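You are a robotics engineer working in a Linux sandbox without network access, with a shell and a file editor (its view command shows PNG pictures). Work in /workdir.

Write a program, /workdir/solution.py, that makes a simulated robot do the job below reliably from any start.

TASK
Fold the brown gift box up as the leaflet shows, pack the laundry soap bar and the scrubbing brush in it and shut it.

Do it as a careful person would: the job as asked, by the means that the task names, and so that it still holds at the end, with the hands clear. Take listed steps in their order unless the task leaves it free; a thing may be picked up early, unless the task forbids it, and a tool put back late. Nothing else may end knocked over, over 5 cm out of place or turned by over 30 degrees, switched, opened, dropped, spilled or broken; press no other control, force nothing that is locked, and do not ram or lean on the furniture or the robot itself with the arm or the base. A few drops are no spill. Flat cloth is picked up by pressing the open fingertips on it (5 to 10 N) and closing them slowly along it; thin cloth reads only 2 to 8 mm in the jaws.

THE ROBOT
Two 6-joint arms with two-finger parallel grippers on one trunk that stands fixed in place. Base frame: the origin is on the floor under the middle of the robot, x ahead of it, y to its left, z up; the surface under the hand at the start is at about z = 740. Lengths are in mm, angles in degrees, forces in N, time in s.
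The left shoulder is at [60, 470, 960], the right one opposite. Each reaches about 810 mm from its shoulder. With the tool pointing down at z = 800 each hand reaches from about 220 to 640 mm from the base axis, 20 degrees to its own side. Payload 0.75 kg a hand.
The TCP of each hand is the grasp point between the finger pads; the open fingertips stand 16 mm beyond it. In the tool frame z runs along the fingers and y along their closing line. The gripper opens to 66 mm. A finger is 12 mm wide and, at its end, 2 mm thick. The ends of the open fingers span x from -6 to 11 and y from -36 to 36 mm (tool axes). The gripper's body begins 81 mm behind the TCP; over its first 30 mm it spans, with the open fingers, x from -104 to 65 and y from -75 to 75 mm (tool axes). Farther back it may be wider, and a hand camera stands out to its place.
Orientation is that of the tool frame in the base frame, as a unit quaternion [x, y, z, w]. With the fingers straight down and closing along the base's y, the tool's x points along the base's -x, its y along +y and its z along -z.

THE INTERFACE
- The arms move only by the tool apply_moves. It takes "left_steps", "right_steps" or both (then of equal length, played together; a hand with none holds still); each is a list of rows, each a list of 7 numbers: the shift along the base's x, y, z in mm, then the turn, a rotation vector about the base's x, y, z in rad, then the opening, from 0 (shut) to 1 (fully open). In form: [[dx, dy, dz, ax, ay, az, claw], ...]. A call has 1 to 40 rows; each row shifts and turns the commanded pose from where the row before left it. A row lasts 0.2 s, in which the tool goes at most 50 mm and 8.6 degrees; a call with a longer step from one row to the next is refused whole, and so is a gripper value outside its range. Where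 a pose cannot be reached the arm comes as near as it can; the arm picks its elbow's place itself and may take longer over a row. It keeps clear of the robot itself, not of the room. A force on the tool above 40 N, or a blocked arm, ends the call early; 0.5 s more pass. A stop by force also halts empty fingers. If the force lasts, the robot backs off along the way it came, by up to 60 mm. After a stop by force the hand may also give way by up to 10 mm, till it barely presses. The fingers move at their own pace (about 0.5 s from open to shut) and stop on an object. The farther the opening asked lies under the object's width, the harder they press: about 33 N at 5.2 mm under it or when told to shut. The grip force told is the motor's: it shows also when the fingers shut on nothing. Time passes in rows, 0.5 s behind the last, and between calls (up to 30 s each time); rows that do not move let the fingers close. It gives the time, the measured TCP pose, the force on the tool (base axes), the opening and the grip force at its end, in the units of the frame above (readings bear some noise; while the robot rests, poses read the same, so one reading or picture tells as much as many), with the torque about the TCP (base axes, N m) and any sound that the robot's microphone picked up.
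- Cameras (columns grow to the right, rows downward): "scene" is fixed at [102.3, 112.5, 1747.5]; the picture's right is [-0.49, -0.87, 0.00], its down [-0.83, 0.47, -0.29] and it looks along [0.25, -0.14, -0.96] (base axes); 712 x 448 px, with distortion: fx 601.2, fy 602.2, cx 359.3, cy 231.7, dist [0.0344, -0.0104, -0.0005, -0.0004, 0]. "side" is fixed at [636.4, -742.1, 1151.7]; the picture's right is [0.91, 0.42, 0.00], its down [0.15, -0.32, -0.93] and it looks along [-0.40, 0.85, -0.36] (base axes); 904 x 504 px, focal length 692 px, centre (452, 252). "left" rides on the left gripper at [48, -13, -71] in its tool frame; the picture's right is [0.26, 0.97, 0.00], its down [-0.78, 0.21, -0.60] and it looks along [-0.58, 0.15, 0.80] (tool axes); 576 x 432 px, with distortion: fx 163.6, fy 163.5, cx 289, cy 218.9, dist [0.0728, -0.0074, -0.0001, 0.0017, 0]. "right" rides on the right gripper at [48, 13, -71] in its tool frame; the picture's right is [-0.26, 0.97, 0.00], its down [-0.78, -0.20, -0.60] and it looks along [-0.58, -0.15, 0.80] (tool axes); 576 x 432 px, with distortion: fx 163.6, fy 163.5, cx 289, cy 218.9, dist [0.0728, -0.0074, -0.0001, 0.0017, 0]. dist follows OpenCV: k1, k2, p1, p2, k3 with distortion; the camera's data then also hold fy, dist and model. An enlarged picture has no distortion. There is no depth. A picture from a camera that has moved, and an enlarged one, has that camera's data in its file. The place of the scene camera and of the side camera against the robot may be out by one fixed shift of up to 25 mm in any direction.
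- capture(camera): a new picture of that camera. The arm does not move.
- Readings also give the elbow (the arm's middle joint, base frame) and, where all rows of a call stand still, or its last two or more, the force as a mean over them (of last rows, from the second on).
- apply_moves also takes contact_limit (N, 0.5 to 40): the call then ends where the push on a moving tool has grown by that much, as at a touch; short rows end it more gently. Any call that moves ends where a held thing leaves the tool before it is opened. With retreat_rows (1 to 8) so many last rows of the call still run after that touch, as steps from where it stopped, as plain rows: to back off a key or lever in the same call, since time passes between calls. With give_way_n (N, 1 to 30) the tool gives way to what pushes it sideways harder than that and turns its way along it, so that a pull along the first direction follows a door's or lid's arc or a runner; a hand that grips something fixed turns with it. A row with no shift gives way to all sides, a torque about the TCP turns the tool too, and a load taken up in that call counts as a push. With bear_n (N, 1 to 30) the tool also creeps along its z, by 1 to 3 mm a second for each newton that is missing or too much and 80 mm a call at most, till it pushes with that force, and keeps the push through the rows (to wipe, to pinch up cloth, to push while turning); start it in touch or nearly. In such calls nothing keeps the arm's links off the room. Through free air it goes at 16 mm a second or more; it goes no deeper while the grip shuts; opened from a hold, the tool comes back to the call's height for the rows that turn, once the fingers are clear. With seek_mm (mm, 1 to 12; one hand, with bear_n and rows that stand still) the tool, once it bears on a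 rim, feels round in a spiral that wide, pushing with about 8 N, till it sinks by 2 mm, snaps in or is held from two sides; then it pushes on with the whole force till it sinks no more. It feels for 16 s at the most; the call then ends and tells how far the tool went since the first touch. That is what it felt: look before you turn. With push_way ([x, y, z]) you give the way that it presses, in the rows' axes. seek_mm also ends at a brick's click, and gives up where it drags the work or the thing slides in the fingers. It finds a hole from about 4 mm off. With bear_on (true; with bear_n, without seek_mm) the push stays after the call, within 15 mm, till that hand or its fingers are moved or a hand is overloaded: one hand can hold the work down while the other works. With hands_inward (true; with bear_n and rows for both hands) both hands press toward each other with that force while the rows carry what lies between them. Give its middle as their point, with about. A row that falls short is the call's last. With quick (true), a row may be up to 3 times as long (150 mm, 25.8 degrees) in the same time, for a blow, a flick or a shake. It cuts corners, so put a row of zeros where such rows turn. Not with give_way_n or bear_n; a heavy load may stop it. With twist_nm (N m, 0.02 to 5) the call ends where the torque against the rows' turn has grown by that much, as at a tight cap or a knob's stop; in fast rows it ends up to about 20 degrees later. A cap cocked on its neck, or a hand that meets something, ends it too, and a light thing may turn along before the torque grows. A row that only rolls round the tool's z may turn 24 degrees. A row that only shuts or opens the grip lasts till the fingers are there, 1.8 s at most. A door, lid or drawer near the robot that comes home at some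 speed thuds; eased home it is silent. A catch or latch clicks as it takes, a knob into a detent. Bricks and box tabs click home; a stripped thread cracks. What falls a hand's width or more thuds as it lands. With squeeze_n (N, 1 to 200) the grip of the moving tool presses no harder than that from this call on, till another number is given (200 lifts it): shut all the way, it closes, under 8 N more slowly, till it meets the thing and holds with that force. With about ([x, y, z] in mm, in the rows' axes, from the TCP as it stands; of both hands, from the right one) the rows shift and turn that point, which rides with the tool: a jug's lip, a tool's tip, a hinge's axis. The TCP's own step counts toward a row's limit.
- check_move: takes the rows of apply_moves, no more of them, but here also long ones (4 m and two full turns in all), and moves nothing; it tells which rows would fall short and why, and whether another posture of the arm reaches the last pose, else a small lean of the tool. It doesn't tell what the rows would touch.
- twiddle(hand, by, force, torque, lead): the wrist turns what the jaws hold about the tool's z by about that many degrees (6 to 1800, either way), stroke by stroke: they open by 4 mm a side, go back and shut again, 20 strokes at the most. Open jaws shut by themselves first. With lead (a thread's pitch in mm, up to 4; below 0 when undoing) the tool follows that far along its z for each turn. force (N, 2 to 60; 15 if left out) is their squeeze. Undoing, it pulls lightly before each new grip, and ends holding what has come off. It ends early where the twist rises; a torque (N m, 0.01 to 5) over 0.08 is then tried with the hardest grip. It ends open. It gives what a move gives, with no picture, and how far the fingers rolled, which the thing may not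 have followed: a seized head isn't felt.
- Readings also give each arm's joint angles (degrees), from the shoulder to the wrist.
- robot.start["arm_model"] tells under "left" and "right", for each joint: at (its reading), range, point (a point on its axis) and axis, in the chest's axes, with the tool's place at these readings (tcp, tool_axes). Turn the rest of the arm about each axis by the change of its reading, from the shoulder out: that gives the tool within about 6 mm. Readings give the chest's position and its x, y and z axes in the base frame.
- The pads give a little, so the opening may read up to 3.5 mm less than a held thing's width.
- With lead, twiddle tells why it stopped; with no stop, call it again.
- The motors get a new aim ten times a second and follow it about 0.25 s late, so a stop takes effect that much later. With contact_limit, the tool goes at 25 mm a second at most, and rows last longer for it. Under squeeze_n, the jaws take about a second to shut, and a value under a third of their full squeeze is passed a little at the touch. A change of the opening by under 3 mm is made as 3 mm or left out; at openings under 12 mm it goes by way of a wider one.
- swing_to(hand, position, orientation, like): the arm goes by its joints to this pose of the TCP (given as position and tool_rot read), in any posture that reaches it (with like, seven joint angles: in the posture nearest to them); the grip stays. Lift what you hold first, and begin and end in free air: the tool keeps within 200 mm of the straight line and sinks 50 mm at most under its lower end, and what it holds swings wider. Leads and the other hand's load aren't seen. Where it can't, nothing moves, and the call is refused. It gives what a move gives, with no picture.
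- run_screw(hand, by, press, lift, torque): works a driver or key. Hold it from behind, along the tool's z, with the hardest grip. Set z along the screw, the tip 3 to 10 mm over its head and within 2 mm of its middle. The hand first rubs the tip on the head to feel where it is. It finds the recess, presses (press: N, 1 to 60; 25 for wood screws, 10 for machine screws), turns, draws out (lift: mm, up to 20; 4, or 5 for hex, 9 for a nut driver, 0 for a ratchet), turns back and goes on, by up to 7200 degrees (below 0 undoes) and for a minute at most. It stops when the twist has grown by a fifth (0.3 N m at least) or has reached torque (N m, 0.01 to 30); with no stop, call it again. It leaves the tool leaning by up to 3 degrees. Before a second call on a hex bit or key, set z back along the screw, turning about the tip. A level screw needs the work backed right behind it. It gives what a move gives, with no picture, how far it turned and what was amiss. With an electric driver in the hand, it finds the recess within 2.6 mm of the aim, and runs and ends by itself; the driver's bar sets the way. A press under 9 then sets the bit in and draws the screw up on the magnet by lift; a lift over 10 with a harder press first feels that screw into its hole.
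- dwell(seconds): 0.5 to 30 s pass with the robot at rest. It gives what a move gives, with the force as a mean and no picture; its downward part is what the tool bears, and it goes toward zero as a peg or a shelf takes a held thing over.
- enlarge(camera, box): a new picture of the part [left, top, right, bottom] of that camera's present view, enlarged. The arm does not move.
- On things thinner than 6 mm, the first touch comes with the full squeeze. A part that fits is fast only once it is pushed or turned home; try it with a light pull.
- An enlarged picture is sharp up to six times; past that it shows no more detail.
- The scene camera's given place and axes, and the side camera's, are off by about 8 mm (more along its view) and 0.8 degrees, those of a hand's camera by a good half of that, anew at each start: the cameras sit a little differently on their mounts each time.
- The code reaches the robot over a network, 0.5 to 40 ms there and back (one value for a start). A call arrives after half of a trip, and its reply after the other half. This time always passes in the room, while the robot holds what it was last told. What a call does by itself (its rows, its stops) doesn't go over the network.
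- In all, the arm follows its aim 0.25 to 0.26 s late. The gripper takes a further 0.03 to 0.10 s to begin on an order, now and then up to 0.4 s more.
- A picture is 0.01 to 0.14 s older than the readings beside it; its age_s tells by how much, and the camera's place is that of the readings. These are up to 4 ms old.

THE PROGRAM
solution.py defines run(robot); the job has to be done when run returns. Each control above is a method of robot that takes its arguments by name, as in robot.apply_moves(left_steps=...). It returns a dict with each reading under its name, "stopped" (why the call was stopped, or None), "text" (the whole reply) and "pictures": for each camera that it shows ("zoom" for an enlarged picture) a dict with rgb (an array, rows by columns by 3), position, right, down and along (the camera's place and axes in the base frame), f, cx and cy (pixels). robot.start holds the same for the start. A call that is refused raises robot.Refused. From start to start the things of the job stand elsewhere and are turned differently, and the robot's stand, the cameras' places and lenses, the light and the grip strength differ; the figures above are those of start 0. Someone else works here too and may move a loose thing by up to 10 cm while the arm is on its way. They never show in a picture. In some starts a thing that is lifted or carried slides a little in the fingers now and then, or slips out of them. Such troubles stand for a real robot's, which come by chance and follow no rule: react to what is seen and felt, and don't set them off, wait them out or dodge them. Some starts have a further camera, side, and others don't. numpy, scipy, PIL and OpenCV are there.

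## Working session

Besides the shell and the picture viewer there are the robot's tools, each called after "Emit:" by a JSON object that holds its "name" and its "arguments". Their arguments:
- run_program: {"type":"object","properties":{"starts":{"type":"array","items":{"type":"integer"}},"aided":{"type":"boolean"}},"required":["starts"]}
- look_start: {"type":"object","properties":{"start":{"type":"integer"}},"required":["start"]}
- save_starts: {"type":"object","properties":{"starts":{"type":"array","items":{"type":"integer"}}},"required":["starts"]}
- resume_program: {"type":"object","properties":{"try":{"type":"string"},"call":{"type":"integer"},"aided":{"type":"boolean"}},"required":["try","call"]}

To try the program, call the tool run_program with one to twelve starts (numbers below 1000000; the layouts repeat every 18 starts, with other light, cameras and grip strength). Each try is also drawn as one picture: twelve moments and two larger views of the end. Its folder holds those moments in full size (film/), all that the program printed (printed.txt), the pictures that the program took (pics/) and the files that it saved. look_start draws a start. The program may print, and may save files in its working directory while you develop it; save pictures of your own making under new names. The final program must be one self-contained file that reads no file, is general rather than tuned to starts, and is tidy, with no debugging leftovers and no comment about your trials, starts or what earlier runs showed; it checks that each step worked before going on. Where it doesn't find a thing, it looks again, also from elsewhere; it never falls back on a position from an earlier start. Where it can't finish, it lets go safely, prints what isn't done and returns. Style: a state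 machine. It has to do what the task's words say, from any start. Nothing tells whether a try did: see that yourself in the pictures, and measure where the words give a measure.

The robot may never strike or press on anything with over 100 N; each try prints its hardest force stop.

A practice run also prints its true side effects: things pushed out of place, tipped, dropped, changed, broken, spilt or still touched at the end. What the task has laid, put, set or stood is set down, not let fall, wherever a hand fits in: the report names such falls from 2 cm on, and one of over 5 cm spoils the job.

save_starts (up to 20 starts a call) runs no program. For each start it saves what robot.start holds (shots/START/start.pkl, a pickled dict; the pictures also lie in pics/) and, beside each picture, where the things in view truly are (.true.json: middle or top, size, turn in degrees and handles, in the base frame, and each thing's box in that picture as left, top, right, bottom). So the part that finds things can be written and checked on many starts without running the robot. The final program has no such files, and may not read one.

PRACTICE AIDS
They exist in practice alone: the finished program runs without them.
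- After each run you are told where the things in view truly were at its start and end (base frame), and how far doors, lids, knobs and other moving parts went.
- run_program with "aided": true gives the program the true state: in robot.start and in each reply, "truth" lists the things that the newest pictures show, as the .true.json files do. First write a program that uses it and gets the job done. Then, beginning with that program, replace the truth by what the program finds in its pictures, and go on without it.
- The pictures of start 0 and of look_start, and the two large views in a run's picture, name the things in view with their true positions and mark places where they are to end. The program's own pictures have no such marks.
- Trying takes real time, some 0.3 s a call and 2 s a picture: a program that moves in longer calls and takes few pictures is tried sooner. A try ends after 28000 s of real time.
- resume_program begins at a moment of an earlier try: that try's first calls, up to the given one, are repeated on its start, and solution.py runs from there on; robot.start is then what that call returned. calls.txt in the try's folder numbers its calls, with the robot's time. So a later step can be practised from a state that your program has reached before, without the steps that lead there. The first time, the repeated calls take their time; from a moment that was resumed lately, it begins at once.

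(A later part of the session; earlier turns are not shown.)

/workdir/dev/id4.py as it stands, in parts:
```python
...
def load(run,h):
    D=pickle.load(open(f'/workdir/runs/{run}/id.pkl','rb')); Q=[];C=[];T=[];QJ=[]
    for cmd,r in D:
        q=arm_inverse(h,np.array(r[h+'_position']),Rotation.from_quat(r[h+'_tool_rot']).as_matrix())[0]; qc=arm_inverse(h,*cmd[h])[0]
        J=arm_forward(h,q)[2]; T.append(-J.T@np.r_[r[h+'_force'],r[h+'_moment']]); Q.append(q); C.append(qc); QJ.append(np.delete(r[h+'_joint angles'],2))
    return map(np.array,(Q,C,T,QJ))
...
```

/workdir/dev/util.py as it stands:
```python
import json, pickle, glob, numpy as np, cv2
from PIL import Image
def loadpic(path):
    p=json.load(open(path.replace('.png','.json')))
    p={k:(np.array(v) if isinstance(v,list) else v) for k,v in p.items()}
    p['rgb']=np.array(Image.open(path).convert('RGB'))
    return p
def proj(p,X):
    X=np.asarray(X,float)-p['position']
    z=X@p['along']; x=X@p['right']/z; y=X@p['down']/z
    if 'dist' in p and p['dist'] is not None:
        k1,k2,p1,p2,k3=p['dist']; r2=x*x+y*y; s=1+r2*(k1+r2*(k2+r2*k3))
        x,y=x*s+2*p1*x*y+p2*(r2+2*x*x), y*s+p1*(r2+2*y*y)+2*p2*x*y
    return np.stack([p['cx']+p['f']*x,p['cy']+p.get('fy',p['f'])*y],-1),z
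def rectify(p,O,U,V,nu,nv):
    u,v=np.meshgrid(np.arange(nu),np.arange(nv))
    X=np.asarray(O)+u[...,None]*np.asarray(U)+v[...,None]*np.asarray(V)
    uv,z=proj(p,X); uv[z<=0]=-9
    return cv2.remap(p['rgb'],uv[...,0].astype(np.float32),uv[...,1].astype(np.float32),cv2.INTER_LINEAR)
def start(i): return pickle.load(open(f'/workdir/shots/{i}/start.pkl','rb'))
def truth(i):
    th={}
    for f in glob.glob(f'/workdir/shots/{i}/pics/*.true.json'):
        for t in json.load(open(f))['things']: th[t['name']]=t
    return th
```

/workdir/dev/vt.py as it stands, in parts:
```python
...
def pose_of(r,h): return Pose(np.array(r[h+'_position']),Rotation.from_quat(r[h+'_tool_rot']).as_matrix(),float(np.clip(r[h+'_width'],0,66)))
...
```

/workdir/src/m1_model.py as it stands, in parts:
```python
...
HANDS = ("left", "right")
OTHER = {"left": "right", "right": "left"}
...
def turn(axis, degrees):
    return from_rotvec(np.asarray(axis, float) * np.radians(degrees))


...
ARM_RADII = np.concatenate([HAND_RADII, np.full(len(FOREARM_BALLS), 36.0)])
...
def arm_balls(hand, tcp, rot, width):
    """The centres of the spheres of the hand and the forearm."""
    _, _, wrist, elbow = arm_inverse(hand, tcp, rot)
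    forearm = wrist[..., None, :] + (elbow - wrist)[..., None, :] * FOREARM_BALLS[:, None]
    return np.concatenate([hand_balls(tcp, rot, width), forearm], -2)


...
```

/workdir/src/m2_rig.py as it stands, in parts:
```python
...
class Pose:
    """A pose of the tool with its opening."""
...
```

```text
truly, parts that move: brown gift box right back ear turns from 90 (shut) to 0 (open) degrees: 0 at the start, -32.8 to 172 on the way, 91.9 at the end; brown gift box right side turns from 90 (shut) to 0 (open) degrees: -0 at the start, -0 to 150.4 on the way, 88.7 at the end; brown gift box back wall turns from 90 (shut) to 0 (open) degrees: -0 at the start, -2.7 to 3.1 on the way, -0 at the end; brown gift box right lid wing turns from 90 (shut) to 0 (open) degrees: 0 at the start, 0 to 0.4 on the way, 0.4 at the end; brown gift box right front ear turns from 90 (shut) to 0 (open) degrees: -0 at the start, -32.5 to 172 on the way, 89.6 at the end; brown gift box lid turns from 90 (shut) to 0 (open) degrees: 0 at the start, -1.7 to 0.2 on the way, 0 at the end; brown gift box front wall turns from 90 (shut) to 0 (open) degrees: -0 at the start, -0.1 to 90.5 on the way, 89.7 at the end; brown gift box left back ear turns from 90 (shut) to 0 (open) degrees: 0 at the start, -78.1 to 172 on the way, 89.7 at the end

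start 91: the program ran to its end; ended at 776 s after 577 calls; force stops 0; side effects: none; picture: runs/077_start91/film.png
truly, at the start (base frame, mm): brown gift box middle [353.0, 105.0, 741.0], turned 32.0 degrees; laundry soap bar middle [486.0, -139.0, 754.0], turned 98.0 degrees; brown gift box inside top [352.0, 107.0, 743.0], turned 32.0 degrees; scrubbing brush middle [595.0, -108.0, 755.0], turned -58.0 degrees; brown gift box back wall middle [297.0, 195.0, 741.0], turned to -0.0 degrees (shut 90.0, open 0.0); brown gift box left back ear middle [196.0, 129.0, 741.0], turned to 0.0 degrees (shut 90.0, open 0.0); brown gift box right back ear middle [400.0, 256.0, 741.0], turned to 0.0 degrees (shut 90.0, open 0.0); brown gift box lid middle [244.0, 280.0, 741.0], turned to 0.0 degrees (shut 90.0, open 0.0); brown gift box left side middle [251.0, 42.0, 741.0], turned to -0.0 degrees (shut 90.0, open 0.0); brown gift box right side middle [455.0, 169.0, 741.0], turned to -0.0 degrees (shut 90.0, open 0.0); brown gift box left lid wing middle [150.0, 225.0, 741.0], turned to 0.0 degrees (shut 90.0, open 0.0); brown gift box front wall middle [408.0, 16.0, 741.0], turned to -0.0 degrees (shut 90.0, open 0.0); brown gift box right lid wing middle [334.0, 340.0, 741.0], turned to 0.0 degrees (shut 90.0, open 0.0); brown gift box wall top middle [425.0, -11.0, 741.0], turned to -0.0 degrees (shut 90.0, open 0.0); brown gift box left front ear middle [305.0, -45.0, 741.0], turned to -0.0 degrees (shut 90.0, open 0.0); brown gift box right front ear middle [509.0, 82.0, 741.0], turned to -0.0 degrees (shut 90.0, open 0.0)
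truly, at the end (base frame, mm): brown gift box middle [463.0, -59.0, 742.0], turned 3.0 degrees; laundry soap bar middle [632.0, -287.0, 754.0], turned 17.0 degrees; brown gift box inside top [463.0, -57.0, 743.0], turned 3.0 degrees; scrubbing brush middle [590.0, -219.0, 755.0], turned -155.0 degrees; brown gift box inner wall middle [469.0, -173.0, 820.0], turned to 26.1 degrees (shut 90.0, open 0.0); brown gift box wall top middle [469.0, -173.0, 789.0], turned to 15.9 degrees (shut 90.0, open 0.0); brown gift box right front ear middle [538.0, -129.0, 777.0], turned to 88.0 degrees (shut 90.0, open 0.0); brown gift box front wall middle [468.0, -153.0, 764.0], turned to 50.6 degrees (shut 90.0, open 0.0); brown gift box left front ear middle [405.0, -135.0, 769.0], turned to 90.3 degrees (shut 90.0, open 0.0); brown gift box right side middle [563.0, -54.0, 769.0], turned to 73.4 degrees (shut 90.0, open 0.0); brown gift box left back ear middle [398.0, 12.0, 769.0], turned to 89.2 degrees (shut 90.0, open 0.0); brown gift box left side middle [373.0, -63.0, 770.0], turned to 91.4 degrees (shut 90.0, open 0.0); brown gift box right back ear middle [531.0, 17.0, 777.0], turned to 92.3 degrees (shut 90.0, open 0.0); brown gift box left lid wing middle [345.0, 144.0, 742.0], turned to 0.4 degrees (shut 90.0, open 0.0); brown gift box back wall middle [458.0, 46.0, 742.0], turned to -0.0 degrees (shut 90.0, open 0.0); brown gift box lid middle [453.0, 146.0, 741.0], turned to 0.0 degrees (shut 90.0, open 0.0)
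truly, parts that move: brown gift box back wall turns from 90 (shut) to 0 (open) degrees: -0 at the start, -3.6 to 10.7 on the way, -0 at the end; brown gift box left back ear turns from 90 (shut) to 0 (open) degrees: 0 at the start, -78.6 to 172 on the way, 89.2 at the end; brown gift box right back ear turns from 90 (shut) to 0 (open) degrees: 0 at the start, -78.1 to 172 on the way, 92.3 at the end; brown gift box lid turns from 90 (shut) to 0 (open) degrees: 0 at the start, -1.2 to 2.8 on the way, 0 at the end; brown gift box left side turns from 90 (shut) to 0 (open) degrees: -0 at the start, -0 to 161.4 on the way, 91.4 at the end; brown gift box right side turns from 90 (shut) to 0 (open) degrees: -0 at the start, -0 to 161.2 on the way, 73.4 at the end; brown gift box left lid wing turns from 90 (shut) to 0 (open) degrees: 0 at the start, 0 to 0.4 on the way, 0.4 at the end; brown gift box front wall turns from 90 (shut) to 0 (open) degrees: -0 at the start, -0.1 to 91.1 on the way, 50.6 at the end
```

```bash
cd /workdir; for d in runs/077_start*; do echo "-- $d"; grep -E 'TROUBLE' $d/printed.txt | cut -c1-150; done; echo; sed -n '/#### PACK/,$p' runs/077_start74/printed.txt | sed -E 's/ A -?[0-9]+,.* t=/ t=/; s/\) fw=.* (p bar)/) \1/' | cut -c1-170 | head -24
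```

```text
-- runs/077_start63
   TROUBLE the tabs did not click t=630 #480 (432,38,-176) fw=90
-- runs/077_start66
-- runs/077_start68
   TROUBLE an arm fell short of its pose t=685 #509 (449,-10,7) wt=70 iw=109
-- runs/077_start69
   TROUBLE the soap bar is not between the fingers t=939 #690 (381,5,-30) 
-- runs/077_start70
-- runs/077_start71
-- runs/077_start72
   TROUBLE the inner wall did not come upright t=625 #460 (375,33,-25) fw=51 wt=53 iw=43 bw=-0.0
   TROUBLE the inner wall did not come upright t=668 #495 (378,26,-24) fw=51 wt=41 iw=56 bw=-0.0
   TROUBLE the inner wall did not come upright t=706 #530 (375,16,-25) fw=52 wt=41 iw=64 rs=86
-- runs/077_start74
   TROUBLE the soap bar has been moved t=1042 #764 (413,39,-20) 
   TROUBLE the soap bar is out of reach t=1050 #770 (413,39,-20) 
   TROUBLE the soap bar is out of reach t=1053 #774 (413,39,-20) 
   TROUBLE the soap bar is out of reach t=1055 #778 (413,39,-20) 
   TROUBLE the soap bar is out of reach t=1058 #782 (413,39,-20) 
-- runs/077_start81
   TROUBLE the soap bar has been moved t=10 #7 (405,123,78) 
   TROUBLE the tabs did not click t=640 #500 (438,36,-177) fw=90 lfe=90
-- runs/077_start85
-- runs/077_start86
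   TROUBLE an arm fell short of its pose t=666 #495 (441,-19,8) fw=86 wt=64 iw=75
   TROUBLE the inner wall did not come upright t=708 #531 (443,-15,11) fw=52 wt=31 iw=65 bw=-0.0 rs=83 rfe=85
   TROUBLE an arm fell short of its pose t=712 #533 (443,-15,11) 
   TROUBLE the tabs did not click t=813 #613 (389,-30,7) fw=90 bw=0.0 l=-0.0 lfe=90 rfe=90
   TROUBLE an arm fell short of its pose t=861 #645 (389,-35,5) iw=103
-- runs/077_start91
   TROUBLE the inner wall did not come upright t=640 #464 (437,-29,5^11) fw=68 wt=21 iw=71 bw=11 l=0.1 lfe=88 rfe=89
   TROUBLE the inner wall did not come upright t=678 #497 (440,-34,6) wt=21 iw=71 bw=-0.0 rs=88 rfe=85
   TROUBLE the tabs did not click t=763 #572 (463,-59,3) fw=51 wt=16 iw=26 rs=73 rfe=88
   TROUBLE an arm fell short of its pose t=769 #576 (463,-59,3) 
   TROUBLE stopped in row 26 (right hand): the arm was blocked; the commanded pose is now the measured one t=776 #577 (463,-59,3) 

#### PACK t=1007 #737 (413,38,-20) p bar=652,-182,754,175,0 brush=641,-277,755,-162,0 cpu 165
== Pack brush right cost 0.7 z 0,4,-9 tip -33,5,16
   spot 636,-288,15 true 641,-277,755,-162
   sure 1.00 of 367 tip 315,-224,48 F -8,-6,2 t=1016 #743 (413,38,-20) 
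   gripped 43.5 tip 315,-224,11 F -0,-0,-1 t=1019 #745 (413,38,-20)  brush=641,-279,756,-162,0
   glance err 5,-7,0 wt-4 iw+5 lfe+6 rfe-6
   done t=1035 #759 (413,39,-20) p bar=652,-182,754,175,0 brush=385,62,758,-109,0 | err 5,-8,-0 wt-4 iw+5 lfe+7 rfe-6
== Pack soap bar right cost 2.5 z 0,5,-9 tip 33,5,16
   spot 652,-192,0 true 652,-182,754,175
   sure -0.96 of 300 tip 296,-127,47 F 6,8,-2 t=1042 #764 (413,39,-20) 
   TROUBLE the soap bar has been moved t=1042 #764 (413,39,-20) 
   done t=1050 #770 (413,39,-20) p bar=747,-156,754,176,0 brush=385,62,758,-109,0 | err 5,-7,-0 wt-4 iw+5 lfe+7 rfe-6
   TROUBLE the soap bar is out of reach t=1050 #770 (413,39,-20) 
   done t=1053 #774 (413,39,-20) p bar=747,-156,754,176,0 brush=385,62,758,-109,0 | err 5,-7,-0 wt-4 iw+5 lfe+7 rfe-6
   TROUBLE the soap bar is out of reach t=1053 #774 (413,39,-20) 
   done t=1055 #778 (413,39,-20) p bar=747,-156,754,176,0 brush=385,62,758,-109,0 | err 4,-7,-0 wt-4 iw+5 lfe+6 rfe-6
   TROUBLE the soap bar is out of reach t=1055 #778 (413,39,-20) 
   done t=1058 #782 (413,39,-20) p bar=747,-156,754,176,0 brush=385,62,758,-109,0 | err 5,-7,-0 wt-4 iw+5 lfe+6 rfe-6
   TROUBLE the soap bar is out of reach t=1058 #782 (413,39,-20) 
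Not done: pack the soap bar and the brush; shut the lid; see that the lid stays shut. Last trouble: the soap bar is out of reach
END t=1058 #782 (413,39,-20) p bar=747,-156,754,176,0 brush=385,62,758,-109,0
                                                                                                                                                                          
```

```bash
cd /workdir; for s in 72 91; do echo "--- $s"; awk '/== RollOver/{n++} n==1' runs/077_start$s/printed.txt | sed -E 's/ p bar=[^|]*//' | cut -c1-175 | head -28; done
```

```text
--- 72
== RollOver inner wall right cost 2.2 z -2,4,-9 tip 29,-193,52 anchor 25,120,3 0,0,-10
   glance err 3,-2,-0 iw-5
   glance err 1,-3,-0 iw-5
   lag -1,-3,-1 tip 27,-164,70 F 2,5,-1 A 27,121,4 F 2,-3,-22 t=607 #442 (377,35,-25) fw=52 wt=3.5 iw=16
   lag -0,-0,-0 tip 28,-107,88 F 2,7,-0 A 27,121,4 F 3,-3,-21 t=609 #443 (377,35,-25^1) fw=82 bw=1.2
   lag 1,1,0 tip 27,-94,86 F 2,7,-2 A 27,122,4 F 2,-3,-20 t=610 #444 (377,35,-25^1) fw=90 wt=7.3 iw=19 rfe=90
   lag 2,4,4 tip 28,-90,74 F 2,10,-3 A 27,122,4 F 2,-3,-20 t=610 #445 (377,35,-25) wt=27 iw=30 bw=-0.0 rfe=92
   lag 0,3,4 tip 30,-87,65 F 3,8,-4 A 27,122,4 F 1,-2,-21 t=612 #446 (377,35,-25) wt=51
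   lag -1,1,3 tip 31,-88,54 F 2,8,-4 A 27,122,4 F 2,-3,-22 t=612 #447 (376,35,-25) wt=71 iw=29
   lag -1,1,2 tip 31,-87,45 F 3,9,-3 A 27,122,4 F 1,-3,-21 t=613 #448 (376,35,-25) wt=84
   lag -1,2,2 tip 32,-89,34 F -1,-2,-5 A 27,121,4 F 2,-4,-21 t=614 #449 (376,35,-25) wt=98 ls=90 rfe=90
   lag -1,1,-1 tip 31,-87,26 F -2,-3,-6 A 27,121,4 F 3,-3,-21 t=616 #450 (376,35,-25) wt=98 iw=39 lfe=92
   lag -0,0,-2 tip 30,-89,19 F -3,-11,2 A 27,121,4 F 2,-2,-22 t=617 #451 (376,35,-25) iw=52 lfe=91
   lag -1,-1,-3 tip 30,-87,17 F -2,-12,1 A 27,121,4 F 2,-2,-21 t=618 #452 (376,35,-25) iw=60
   pinch 23.2 tip 30,-80,18 F -1,-8,0 A 27,120,4 F 2,-3,-23 t=620 #454 (375,33,-25) fw=89 wt=94 iw=68 lfe=90
   pinch 21.8 tip 30,-80,19 F -1,-4,-2 A 27,120,4 F 1,-3,-21 t=620 #455 (375,33,-25) wt=90 iw=74
   pinch 20.0 tip 30,-80,20 F 1,-3,1 A 27,120,4 F 2,-2,-21 t=621 #456 (375,33,-25^1) wt=85 iw=81
   pinch 19.4 tip 30,-80,20 F -1,-7,-1 A 27,120,4 F 2,-3,-20 t=622 #457 (375,33,-25^1) wt=84 iw=82
   pinch 17.1 tip 30,-80,22 F -0,-10,1 A 27,120,4 F 1,-2,-21 t=622 #458 (375,33,-25^1) wt=78 iw=91 bw=1.4
   TROUBLE the inner wall did not come upright t=625 #460 (375,33,-25) fw=51 wt=53 iw=43 bw=-0.0
   done t=636 #468 (379,30,-25) fw=51 wt=53 iw=43 ls=90 lfe=89 lbe=89 rs=91 rfe=89 rbe=93| err 3,-1,-1 wt-7 iw+6
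--- 91
== RollOver inner wall right cost 2.4 z 2,4,-9 tip 31,-195,50 anchor 25,120,3 2,-1,-10
   glance err 9,-1,-1 iw-4 ls+11
   glance err 8,1,0 iw-4 ls+11
   lag 1,-7,-2 tip 31,-160,69 F -1,2,2 A 28,117,4 F 0,-2,-22 t=621 #446 (435,-23,3) fw=57 wt=3.3 iw=10 rfe=89
   lag 1,-3,0 tip 31,-104,87 F 5,4,-1 A 28,117,4 F 1,-2,-23 t=623 #447 (435,-23,3^2) fw=85 wt=4.4 iw=11 bw=2.5 rfe=90
   lag 1,2,1 tip 31,-95,85 F 7,6,-3 A 28,117,4 F 1,-2,-22 t=624 #448 (435,-23,3^2) fw=90 wt=10 iw=16 lfe=91
   lag -1,7,5 tip 32,-93,74 F 7,9,-2 A 28,117,4 F 1,-2,-22 t=624 #449 (435,-23,3) wt=33 iw=22 bw=0.4 lfe=95 rfe=107
   lag -5,8,2 tip 36,-92,67 F 7,7,-5 A 28,117,4 F 1,-2,-20 t=625 #450 (435,-23,3) wt=46 iw=31 lfe=98 rfe=109
   lag -6,5,-1 tip 36,-92,57 F 5,7,-7 A 28,117,4 F 0,-1,-22 t=626 #451 (435,-23,3) wt=37 iw=62 ls=81 lfe=96
   lag -1,-0,2 tip 30,-87,45 F 3,4,-5 A 28,117,4 F 1,-2,-23 t=627 #452 (435,-23,3) wt=30 iw=86 ls=82 lfe=93 rfe=96
   lag 1,-1,-2 tip 29,-86,37 F 1,-2,-5 A 28,117,4 F 1,-1,-22 t=628 #453 (435,-23,3) fw=90 iw=93 ls=83 lfe=91 rfe=90
   lag 5,-3,3 tip 26,-84,22 F -1,-5,-5 A 27,117,4 F 0,-2,-21 t=629 #454 (435,-24,3) fw=89 wt=31 iw=100 ls=83 lfe=89
   lag 6,-7,1 tip 25,-81,16 F -8,-12,4 A 27,115,4 F 0,-2,-18 t=630 #455 (434,-25,3) iw=105 ls=84
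   lag 7,-6,2 tip 24,-83,12 F -5,-13,7 A 26,113,5 F -1,0,-18 t=632 #456 (433,-27,3^1) wt=31 iw=113 bw=-3.6 l=2.8 ls=85
   pinch 30.6 tip 23,-83,8 F 5,-2,-0 A 25,113,5 F -1,-0,-17 t=634 #458 (433,-28,3) wt=35 iw=117 bw=-2.8 ls=86
   pinch 30.1 tip 22,-84,8 F 2,-3,-0 A 25,112,5 F -2,-0,-16 t=634 #459 (432,-28,3) wt=34 iw=118
   pinch 26.9 tip 21,-84,8 F 1,-8,-1 A 25,112,4 F -1,-0,-18 t=636 #460 (432,-28,3^1) wt=32 iw=124 bw=0.0 l=0.6
   pinch 26.9 tip 21,-84,8 F 0,-6,-0 A 25,112,4 F -0,-2,-18 t=636 #461 (432,-28,3^1) iw=124
   pinch 26.7 tip 21,-84,10 F 4,-7,1 A 25,112,4 F -1,0,-19 t=637 #462 (432,-28,3^1) iw=125
   TROUBLE the inner wall did not come upright t=640 #464 (437,-29,5^11) fw=68 wt=21 iw=71 bw=11 l=0.1 lfe=88 rfe=89
   done t=651 #472 (435,-30,5) fw=51 wt=21 iw=70 ls=87 lfe=88 lbe=89 rs=91 rfe=88 rbe=92| err 10,-1,1 wt+25 iw-21
```

```bash
cd /workdir; grep -h 'NOTE.*out of reach' runs/077_start{68,86,91}/printed.txt | cut -c1-210; echo; for s in 86 68; do echo "--- $s"; sed -n '/#### FRONT/,/#### LID/p' runs/077_start$s/printed.txt | sed -E 's/ p bar=[^|]*//' | grep -v '^   lag\|glance\|NOTE' | awk '/== RollOver/{n++} n>=1' | sed -E 's/ t=[0-9]+//' | cut -c1-150 | head -44; done
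```

```text
   NOTE left hand out of reach, approached as far as the arm can: row 1 (row 1: the arm would meet the other arm; short by 15.0 mm and 5.0 degrees)
   NOTE right hand out of reach, approached as far as the arm can: row 1 (row 1: the arm would meet the other arm; short by 11.0 mm and 0.0 degrees)
   NOTE left hand out of reach, approached as far as the arm can: row 1 (row 1: the arm would meet the other arm; short by 15.0 mm and 5.0 degrees)
   NOTE right hand out of reach, approached as far as the arm can: row 1 (row 1: the arm would meet the other arm; short by 11.0 mm and 0.0 degrees)
   NOTE right hand out of reach, approached as far as the arm can: row 8 (row 8: the arm is stretched; short by 12.0 mm and 0.0 degrees)
   NOTE left hand out of reach, approached as far as the arm can: row 2 (row 2: the arm would meet the other arm; short by 9.0 mm and 3.0 degrees)
   NOTE right hand out of reach, approached as far as the arm can: row 1 (row 1: the arm would meet the other arm; short by 12.0 mm and 0.0 degrees)
   NOTE right hand out of reach, approached as far as the arm can: row 1 (row 1: the arm would meet the other arm; short by 25.0 mm and 3.0 degrees)
   NOTE right hand out of reach, approached as far as the arm can: row 6 (row 6: the arm is stretched; short by 10.0 mm and 1.0 degrees)

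--- 86
== RollOver inner wall right cost 2.8 z 2,4,-9 tip 31,-194,52 anchor 25,120,3 0,0,-10
   pinch 8.4 tip 34,-81,18 F 8,-1,-1 A 26,117,3 F -1,-0,-20 #490 (438,-5,9) wt=70 iw=110 rs=89
   TROUBLE an arm fell short of its pose #495 (441,-19,8) fw=86 wt=64 iw=75
   done #503 (440,-10,8) fw=52 wt=53 iw=63 ls=90 lfe=90 lbe=90 rs=88 rfe=87? rbe=92| err 5,0,1 wt-18 iw+19
== RollOver inner wall right cost 3.6 z 1,5,-8 tip 55,-104,55 anchor 55,100,3 1,-2,-10
   pinch 52.4 tip 56,-91,35 F -0,-6,0 A 53,99,4 F -6,7,-15 #525 (442,-13,10^2) fw=72 wt=12 iw=105 bw=1.5
   pinch 52.4 tip 55,-91,35 F -3,-6,-0 A 53,99,4 F -8,4,-14 #526 (442,-13,10^1) 
   pinch 52.4 tip 58,-92,40 F -0,-7,2 A 53,99,4 F -8,7,-13 #527 (443,-14,11^3) fw=71 bw=3.1
   pinch 52.4 tip 58,-91,40 F 3,-4,3 A 53,99,4 F -9,6,-12 #528 (444,-14,11^3) 
   pinch 52.4 tip 58,-92,40 F 2,-9,4 A 53,99,4 F -8,6,-12 #529 (444,-14,11^3) 
   TROUBLE the inner wall did not come upright #531 (443,-15,11) fw=52 wt=31 iw=65 bw=-0.0 rs=83 rfe=85
   TROUBLE an arm fell short of its pose #533 (443,-15,11) 
   done #539 (430,-7,13) fw=51 wt=31 iw=64 ls=90 lfe=90 lbe=90 rs=83 rfe=85? rbe=92| err 5,0,-0 iw+4
== Move to 412,-30,9 cpu 113
== Carry box right cost 0.0 z 0,0,-10 tip -91,0,37
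   carried tip -119,-12,40 F -0,-1,-2 A -41,448,291 F -3,2,-2 #546 (408,-30,9^1) ls=89
   done #551 (408,-30,9) fw=51 wt=31 iw=64 ls=89 lfe=90 lbe=90 rs=83? rfe=85 rbe=92| err 5,-1,0 iw+5
== RollOver inner wall right cost 2.3 z 0,5,-8 tip 30,-104,55 anchor 25,120,3 2,-1,-10
   pinch 8.0 tip 33,-79,16 F 3,-3,0 A 25,118,3 F -1,1,-20 #571 (408,-33,8^1) fw=90 wt=70 iw=110 bw=0.7 rs=88
   pressed tip 32,-79,14 F 3,0,-7 A -78,-78,60 F -0,-2,-23 #585 (409,-35,7) wt=71 iw=109 bw=-0.0
   eased 8.7 11.5 tip 32,-79,14 F 3,-1,-7 A -78,-78,60 F 0,-2,-22 #586 (409,-35,7) 
   rocked tip 32,-80,14 F 5,2,-7 A -78,-78,60 F -0,5,-23 #591 (409,-36,6) wt=72 iw=108
   eased 9.1 7.3 tip 32,-80,14 F 5,1,-6 A -78,-78,60 F -1,5,-22 #592 (410,-36,6) 
   rocked tip 32,-81,14 F 4,1,-7 A -78,-78,60 F -1,4,-21 #597 (410,-36,6) wt=74 iw=106
   eased 9.1 3.7 tip 32,-81,13 F -4,-3,-6 A -78,-78,60 F 1,6,-22 #598 (410,-36,6^1) 
   rocked tip 32,-81,13 F -1,-3,-5 A -79,-79,58 F 0,-4,-21 #603 (411,-36,5^1) wt=75 iw=105
   rocked tip 33,-91,14 F 6,5,-4 A -84,-80,55 F 0,-2,-17 #610 (411,-34,4^7) iw=104 bw=-2.2 l=-1.2
   TROUBLE the tabs did not click #613 (389,-30,7) fw=90 bw=0.0 l=-0.0 lfe=90 rfe=90
   done #621 (389,-30,7) fw=90 wt=76 iw=103 ls=89 lfe=90 lbe=90 rs=89 rfe=90 rbe=92| err 6,-1,-0 wt-55 iw+49 rfe-4
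== RollOver inner wall right cost 2.4 z 1,5,-8 tip 55,-104,55 anchor 55,120,3 0,0,-10
   pinch 8.4 tip 56,-79,15 F -0,-5,-0 A 54,119,5 F -1,-2,-22 #640 (389,-32,6) iw=104
   TROUBLE an arm fell short of its pose #645 (389,-35,5) iw=103
The hands could not be drawn back: an arm fell short of its pose
Not done: roll the front wall over the ears and lock its tabs; fold the lid's wings and flap; raise the back wall; pack the soap bar and the brush; sh
END #646 (389,-35,5) fw=90 wt=76 iw=103 ls=89 lfe=90 lbe=90 rs=89 rfe=90 rbe=92
                                                                                                                                                      
--- 68
== RollOver inner wall right cost 2.8 z 2,4,-9 tip 31,-195,50 anchor 25,120,3 0,0,-10
   pinch 8.2 tip 34,-80,18 F 4,-3,-0 A 28,115,3 F -1,-2,-23 #504 (444,-4,9) fw=90 wt=70 iw=110 rs=88
   TROUBLE an arm fell short of its pose #509 (449,-10,7) wt=70 iw=109
   done #517 (449,-10,7) fw=90 wt=70 iw=109 ls=90 lfe=90 lbe=93 rs=88 rfe=90 rbe=92 rlw=1.2?| err 1,-2,0 wt-18 iw+10 lfe+4 rfe-4
== RollOver inner wall right cost 3.6 z 1,5,-8 tip 55,-104,55 anchor 55,120,3 -0,-3,-10
   pinch 8.2 tip 55,-80,18 F 5,-3,-0 A 54,118,5 F -2,1,-17 #537 (449,-13,6^1) wt=71 iw=109
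   pressed tip 55,-82,16 F 3,2,-4 A -69,-75,64 F 1,1,-26 #549 (448,-20,7) wt=74 iw=107
   eased 9.0 9.4 tip 55,-83,15 F 6,4,-4 A -69,-74,63 F 2,-0,-25 #550 (448,-20,7) wt=83 iw=98
   rocked tip 54,-93,12 F -0,-0,4 A -67,-67,53 F 1,3,-28 #557 (449,-21,6) fw=90 wt=95 iw=85 ls=91 rs=90
   done #564 (449,-22,6) fw=90 wt=94 iw=85 ls=91 lfe=90 lbe=93 rs=90? rfe=90 rbe=92 rlw=1.2?| err 2,-2,1 wt-4 iw+5 lfe+5 rfe-5
== SeatTabs tabs right cost 0.0 z 0,0,-10 tip -25,-71,61
   pressed tip -23,-70,63 F -4,-3,-26 A -85,452,310 F -1,0,4 #572 (449,-21,6) fw=90
   rocked tip -23,-70,63 F -1,-1,-22 A -85,452,311 F -0,0,3 #577 (450,-21,6) 
   done #582 (450,-21,6) fw=90 wt=94 iw=85 ls=91 lfe=90 lbe=93 rs=90? rfe=90 rbe=92 rlw=1.2?| err 2,-3,1 wt-4 iw+5 lfe+6 rfe-5
#### LID_EDGES #582 (450,-21,6) fw=90 wt=94 iw=85 ls=91 lfe=90 lbe=93 rs=90? rfe=90 rbe=92 rlw=1.2?
```

```bash
cd /workdir/dev; cat > g23.py <<'EOF'
from vt import *
I=lambda v: ','.join(f'{x:.0f}' for x in v)
def gap(P):
    b=[arm_balls(h,P[h].tcp,P[h].rot,P[h].width) for h in HANDS]
    d=np.linalg.norm(b[0][:,None]-b[1][None],axis=-1)-ARM_RADII[:,None]-ARM_RADII[None]; i=np.unravel_index(d.argmin(),d.shape)
    return f'{d.min():.0f} balls {i[0]},{i[1]}'
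for run,a,b in (('077_start68',506,509),('077_start86',492,495),('077_start86',642,645)):
    log=pickle.load(open(f'/workdir/runs/{run}/log.pkl','rb')); print(run)
    for k,(aim,r) in enumerate(log):
        if not a<=k<=b or 'left_position' not in r: continue
        P={h:pose_of(r,h) for h in HANDS}; A={h:Pose(*aim[h],P[h].width) for h in HANDS}
        print('  ',k,'read',gap(P),'aim',gap(A),*[f"{h[0]} {I(P[h].tcp)} z{I(P[h].rot[:,2]*10)} x{I(P[h].rot[:,0]*10)} aim {I(A[h].tcp)}" for h in HANDS],'X' if 'out of reach' in r['text'] else '')
EOF
timeout 200 python3 g23.py; cd ..; for s in 63 81; do echo "--- $s"; sed -n '/#### FRONT/,/#### LID/p' runs/077_start$s/printed.txt | sed -E 's/ p bar=[^|]*//' | grep -v '^   lag\|glance\|NOTE\|eased' | awk '/== RollOver/{n++} /== Seat/{n=0} n>=1' | sed -E 's/ t=[0-9]+//' | cut -c1-130 | head -44; done
```

```text
077_start68
   506 read 70 balls 16,15 aim 79 balls 16,15 l 455,118,828 z0,-0,-10 x-6,-8,0 aim 454,117,829 r 488,-72,773 z2,-0,-10 x-10,-1,-2 aim 486,-84,769 
   507 read 6 balls 21,28 aim 24 balls 21,29 l 393,-43,903 z6,-2,-8 x6,-6,5 aim 370,-78,882 r 488,-72,773 z2,-0,-10 x-10,-1,-2 aim 486,-84,769 
   508 read 5 balls 21,28 aim 24 balls 21,29 l 389,-49,898 z6,-2,-8 x6,-6,5 aim 370,-78,882 r 488,-72,773 z2,-0,-10 x-10,-1,-2 aim 486,-84,769 X
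   509 read 6 balls 21,28 aim 7 balls 21,28 l 389,-49,898 z6,-2,-8 x6,-6,5 aim 388,-50,884 r 489,-74,772 z2,-0,-10 x-10,-1,-2 aim 486,-62,776 X
077_start86
   492 read 68 balls 16,15 aim 81 balls 16,15 l 446,119,828 z0,-0,-10 x-6,-8,-0 aim 449,121,829 r 480,-65,772 z2,0,-10 x-10,-1,-2 aim 486,-83,767 
   493 read 0 balls 21,28 aim 23 balls 21,29 l 390,-44,902 z6,-2,-8 x6,-6,5 aim 370,-77,882 r 480,-66,772 z2,0,-10 x-10,-1,-2 aim 486,-83,767 
   494 read -3 balls 21,28 aim 23 balls 21,29 l 387,-51,899 z6,-2,-8 x6,-6,5 aim 370,-77,882 r 480,-66,772 z2,0,-10 x-10,-1,-2 aim 486,-83,767 X
   495 read 1 balls 21,28 aim -0 balls 21,28 l 387,-51,899 z6,-2,-8 x6,-6,5 aim 390,-48,884 r 480,-72,766 z2,-0,-10 x-10,-1,-2 aim 483,-54,777 X
077_start86
   642 read 72 balls 16,15 aim 81 balls 16,15 l 434,94,828 z-0,-0,-10 x-6,-8,0 aim 437,95,831 r 455,-94,769 z2,-0,-10 x-10,-1,-2 aim 461,-109,769 
   643 read 23 balls 0,27 aim 31 balls 21,29 l 380,-51,1010 z5,-2,-8 x7,-5,5 aim 344,-103,882 r 455,-95,770 z2,-0,-10 x-10,-1,-2 aim 461,-109,769 
   644 read 5 balls 0,28 aim 31 balls 21,29 l 359,-81,999 z6,-2,-8 x5,-7,5 aim 344,-103,882 r 455,-95,770 z2,-0,-10 x-10,-1,-2 aim 461,-109,769 X
   645 read 13 balls 0,28 aim 4 balls 0,28 l 359,-81,999 z6,-2,-8 x5,-7,5 aim 362,-81,986 r 461,-102,770 z2,-0,-10 x-10,-1,-2 aim 459,-84,774 X
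--- 63
== RollOver inner wall left cost 1.9 z -2,4,-9 tip -53,-193,52 anchor -55,120,3 -1,-2,-10
   pinch 14.3 tip -53,-80,18 F -4,-1,-6 A -56,118,6 F 1,-2,-20 #441 (429,39,-179) wt=73 iw=100
   pinch 8.3 tip -53,-80,18 F -5,-0,2 A -56,118,6 F 1,-3,-24 #442 (430,40,-179) fw=90 wt=70 iw=110
   pressed tip -52,-78,18 F 3,-3,-3 A 79,-77,62 F -1,-3,-24 #452 (431,39,-177) wt=71 iw=109
   rocked tip -52,-78,17 F 3,-3,-6 A 82,-80,58 F 4,8,-22 #458 (431,39,-177) wt=74 iw=106
   rocked tip -52,-78,17 F 3,-3,-4 A 83,-79,58 F 2,6,-24 #464 (432,38,-177) wt=77 iw=104
   rocked tip -52,-79,16 F 3,-3,-2 A 83,-79,58 F 1,7,-27 #470 (432,39,-176) wt=78 iw=102
   rocked tip -54,-86,17 F 0,1,-1 A 83,-79,58 F 1,3,-24 #477 (432,38,-176) iw=101 ls=89
   TROUBLE the tabs did not click #480 (432,38,-176) fw=90
   done #488 (432,38,-176) fw=90 wt=78 iw=101 ls=89 lfe=90 lbe=92 rs=91 rfe=90 rbe=93| err 10,2,-0 wt-51 iw-43
== RollOver inner wall left cost 2.0 z -1,5,-8 tip -55,-104,55 anchor -55,120,3 -2,-1,-10
   pinch 8.3 tip -56,-79,16 F -1,-7,-0 A -57,118,5 F -1,-3,-20 #507 (433,41,-176) wt=79
   pressed tip -58,-81,15 F -0,0,-0 A 71,-74,68 F 1,3,-26 #518 (434,46,-176) 
   rocked tip -59,-89,15 F -5,6,-2 A 70,-73,66 F 0,-0,-32 #525 (434,46,-176) wt=94 iw=85 ls=90
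   done #532 (434,46,-176) fw=90 wt=94 iw=85 ls=90? lfe=90 lbe=92 rs=91 rfe=90 rbe=93| err 12,2,-0 wt-4 iw+5 rfe-4
--- 81
== RollOver inner wall left cost 2.0 z -2,4,-9 tip -53,-193,52 anchor -55,120,3 -2,-1,-10
   pinch 17.9 tip -52,-80,17 F -1,-5,-6 A -59,117,4 F 2,0,-20 #459 (433,40,-180) wt=78 iw=91
   pinch 8.5 tip -53,-79,17 F -3,-1,-3 A -59,117,4 F -0,-1,-24 #460 (434,40,180) fw=90 wt=70 iw=110
   pressed tip -53,-78,17 F -4,2,2 A 72,-76,59 F -0,1,-25 #472 (438,39,-178) 
   rocked tip -52,-78,17 F -3,1,1 A 75,-78,56 F -1,-2,-23 #478 (438,38,-177) wt=72 iw=108
   rocked tip -52,-77,18 F -3,0,0 A 76,-78,55 F -1,-1,-23 #484 (438,37,-177) wt=73 iw=107
   rocked tip -52,-78,18 F -4,3,3 A 76,-78,55 F 2,10,-27 #490 (438,37,-177) wt=74 iw=106
   rocked tip -52,-86,18 F -3,3,-2 A 76,-77,55 F -1,-3,-23 #497 (438,37,-177) wt=75 iw=104 lfe=90
   TROUBLE the tabs did not click #500 (438,36,-177) fw=90 lfe=90
   done #508 (438,36,-177) fw=90 wt=76 iw=103 ls=91 lfe=90 lbe=89 llw=0.9? rs=91 rfe=90 rbe=93| err 6,2,0 wt-66 iw-20
== RollOver inner wall left cost 2.0 z -1,5,-8 tip -55,-104,55 anchor -55,120,3 -2,-1,-10
   pinch 8.4 tip -57,-80,17 F -6,-1,-0 A -56,118,5 F 2,1,-20 #528 (438,38,-176^1) wt=77 bw=0.8
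   pressed tip -57,-82,14 F 2,-1,-2 A 72,-74,64 F 1,1,-25 #539 (437,41,-176) wt=80 iw=100 bw=-0.0
   rocked tip -59,-91,13 F 3,-2,4 A 72,-73,63 F 2,2,-24 #546 (437,41,-176) wt=94 iw=86
   done #553 (437,42,-176) fw=90 wt=94 iw=86 ls=91? lfe=90 lbe=89 llw=0.9? rs=91 rfe=90 rbe=93| err 7,2,0 wt-4 iw+4
```

```bash
cd /workdir; sed -n '/^def ridge_ways/,/^class SeatTabs/p' src/m5_skills.py; grep -n '"wall top"\|"front wall"\|"inner wall"' src/m1_model.py; cd dev; cat > g24.py <<'EOF'
from vt import *
import re
I=lambda v: ','.join(f'{x:.0f}' for x in v)
rows=[]
for f in sorted(glob.glob('/workdir/runs/07[013457]_*/printed.txt')):
    txt=open(f).read(); log=None
    for sec in txt.split('== RollOver')[1:]:
        sec=sec.split('\n==')[0]
        m=re.search(r'pressed tip (\S+) F \S+ A (\S+) F \S+ t=\d+ #(\d+) \((\d+),(-?\d+),(-?\d+)',sec)
        if not m: continue
        log=log or pickle.load(open(f.replace('printed.txt','log.pkl'),'rb'))
        h=OTHER[sec.split()[2]]; R=turn(Z,-int(m[6]))@pose_of(log[int(m[3])][1],h).rot
        if R[1,0]<0: x=-R[:,0]
        else: x=R[:,0]
        rows.append((np.degrees(np.arctan2(x[2],x[1])),f"{f.split('/')[3][1:].replace('_start','/')} p{m[1].split(',')[0]} A {m[2]} z {I(R[:2,2]*10)} xx {x[0]*10:.0f} n{sec.count('eased')}{' FAIL' if 'not click' in sec else ''}"))
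rows.sort()
for k in range(0,len(rows),3): print(' | '.join(f'{a:3.0f} {b:44s}' for a,b in rows[k:k+3]))
EOF
timeout 400 python3 g24.py
```

```text
def ridge_ways(offsets):
    """Shut fingers that press on the top of the front wall, with their breadth across it and best on its inner edge."""
    ways = []
    for way in anchor_ways([RIDGE + X * x for x in offsets], (0, 14, 27, 38), 30, 30):
        _, across, rise = way.keys[1].rot[:, 0]
        if abs(across) > 0.55 and abs(way.keys[1].rot[1, 2]) < sind(24):
            ways.append(replace(way, cost=way.cost + 4 * max(0, rise / across)))
    return ways


def rock(job, hand):
    """Rocks a hand that presses on the front wall, so that the tabs do not stick in their slots."""
    for push in (-5, 10, -10, 10, -5):
        job.rig.push(hand, job.world.box.rot @ Y * push)
    job.note("rocked")


class SeatTabs(Step):
123:        "front wall": Panel("base", -Y, 76.5, both_halves([(93, -133.3), (93, -76.5)])),
124:        "wall top": Panel("front wall", -Y, 133.3, both_halves([(89.5, -140.2), (89.5, -133.3)])),
125:        "inner wall": Panel("wall top", -Y, 140.2, both_halves([(86, -195.8), (89, -140.2)])),
146:ROLL = ["front wall", "wall top", "inner wall"]
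-37 71/51 p53 A -75,-80,58 z 5,-3 xx -3 n3 FAIL  | -36 75/56 p-54 A 47,-76,63 z -5,-4 xx 3 n1       | -35 75/57 p54 A -69,-76,65 z 5,-3 xx -3 n1      
-34 74/52 p33 A -69,-72,65 z 2,-4 xx -5 n1       | -34 77/86 p32 A -78,-78,60 z 5,-3 xx -3 n3 FAIL  | -34 77/68 p55 A -69,-75,64 z 5,-3 xx -3 n1      
-33 70/35 p31 A -72,-74,67 z 5,-3 xx -3 n1       | -33 70/20 p55 A -72,-74,63 z 5,-3 xx -3 n1       | -32 77/91 p48 A -68,-70,53 z 6,-3 xx -2 n3 FAIL 
-32 73/38 p34 A -70,-70,62 z 5,-3 xx -3 n1       | -32 75/63 p31 A -75,-77,57 z 6,-3 xx -3 n2       | -32 75/62 p-25 A 71,-75,64 z -2,-4 xx 4 n1      
-31 75/64 p53 A -69,-73,67 z 5,-3 xx -2 n1       | -31 75/73 p31 A -72,-70,62 z 5,-3 xx -2 n1       | -31 77/81 p-53 A 72,-76,59 z -6,-3 xx 2 n3 FAIL 
-31 70/27 p-57 A 73,-71,64 z -6,-3 xx 2 n1       | -31 70/22 p51 A -71,-72,66 z 5,-3 xx -3 n1       | -31 77/63 p-52 A 79,-77,62 z -6,-3 xx 2 n3 FAIL 
-30 71/45 p-55 A 72,-71,65 z -6,-3 xx 2 n1       | -30 73/44 p52 A -76,-78,60 z 5,-3 xx -2 n3       | -30 71/28 p29 A -72,-74,63 z 2,-4 xx -4 n2      
-30 74/36 p33 A -69,-72,65 z 2,-4 xx -4 n1       | -30 71/46 p31 A -71,-71,65 z 2,-4 xx -4 n1       | -30 70/28 p31 A -71,-73,64 z 2,-4 xx -3 n1      
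-29 74/40 p59 A -70,-71,65 z 2,-4 xx -4 n1       | -29 77/85 p-53 A 49,-72,63 z -5,-3 xx 2 n1       | -29 73/47 p27 A -71,-74,61 z 2,-4 xx -3 n1      
-28 77/71 p-29 A 73,-73,65 z -2,-4 xx 3 n1       | -28 74/63 p-29 A 71,-73,65 z -2,-4 xx 4 n1       | -28 71/27 p-30 A 71,-68,60 z -2,-4 xx 4 n1      
-26 77/74 p-29 A 73,-72,65 z -4,-3 xx 3 n1       | -24 73/40 p32 A -68,-74,64 z 4,-2 xx -4 n1       | -24 75/58 p31 A -67,-70,63 z 4,-2 xx -4 n1      
-24 75/65 p29 A -71,-72,63 z 4,-2 xx -3 n1       | -24 75/61 p30 A -71,-69,63 z 4,-2 xx -4 n1       | -23 73/53 p60 A -71,-73,63 z 2,-4 xx 0 n1       
-22 73/43 p30 A -72,-72,64 z 3,-2 xx -4 n1       | -21 77/81 p-57 A 72,-74,64 z -2,-4 xx -1 n0      | -20 77/63 p-58 A 71,-74,68 z -2,-4 xx -1 n0     
-20 74/38 p-51 A 71,-73,62 z -2,-5 xx -5 n1      | -20 73/39 p28 A -71,-70,64 z 1,-3 xx -5 n1       | -19 70/34 p32 A -70,-70,63 z 1,-3 xx -6 n1      
-17 77/72 p33 A -69,-72,64 z 2,-2 xx -5 n1       | -17 77/70 p31 A -71,-71,64 z 2,-2 xx -5 n1       | -17 70/33 p52 A -69,-72,65 z 0,-3 xx -6 n1      
-17 71/33 p55 A -70,-73,64 z 0,-3 xx -6 n1       | -17 73/50 p29 A -72,-72,63 z 1,-2 xx -5 n1       | -16 73/54 p31 A -71,-72,64 z 1,-2 xx -5 n1      
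-15 75/60 p32 A -71,-72,63 z 1,-2 xx -5 n1       | -15 71/37 p26 A -71,-73,62 z 2,-4 xx 5 n1        | -15 71/42 p31 A -71,-71,63 z 1,-2 xx -5 n1      
-15 75/59 p52 A -70,-70,63 z 1,-2 xx -4 n1       | -15 71/24 p30 A -71,-71,65 z 1,-2 xx -5 n1       | -14 73/49 p-60 A 71,-73,61 z -2,-4 xx -6 n0     
-14 70/31 p-52 A 73,-72,62 z -2,-4 xx -6 n1      | -13 70/23 p57 A -68,-72,64 z -0,-2 xx -4 n1      | -13 73/48 p55 A -70,-72,65 z 1,-2 xx -4 n1      
-13 70/24 p53 A -70,-71,63 z -0,-2 xx -5 n1      | -13 77/66 p53 A -71,-71,64 z 1,-2 xx -4 n1       | -12 70/25 p32 A -72,-73,65 z 2,-1 xx -5 n1      
-12 73/41 p52 A -72,-71,64 z -0,-2 xx -5 n1      | -10 77/69 p54 A -71,-70,63 z 1,-2 xx 4 n1        |  -2 71/51 p55 A -70,-76,62 z 5,-3 xx 5 n1       
  6 74/49 p-33 A 68,-75,61 z -5,-3 xx -6 n1      |   6 75/67 p-29 A 73,-72,59 z -5,-3 xx -6 n1     
```

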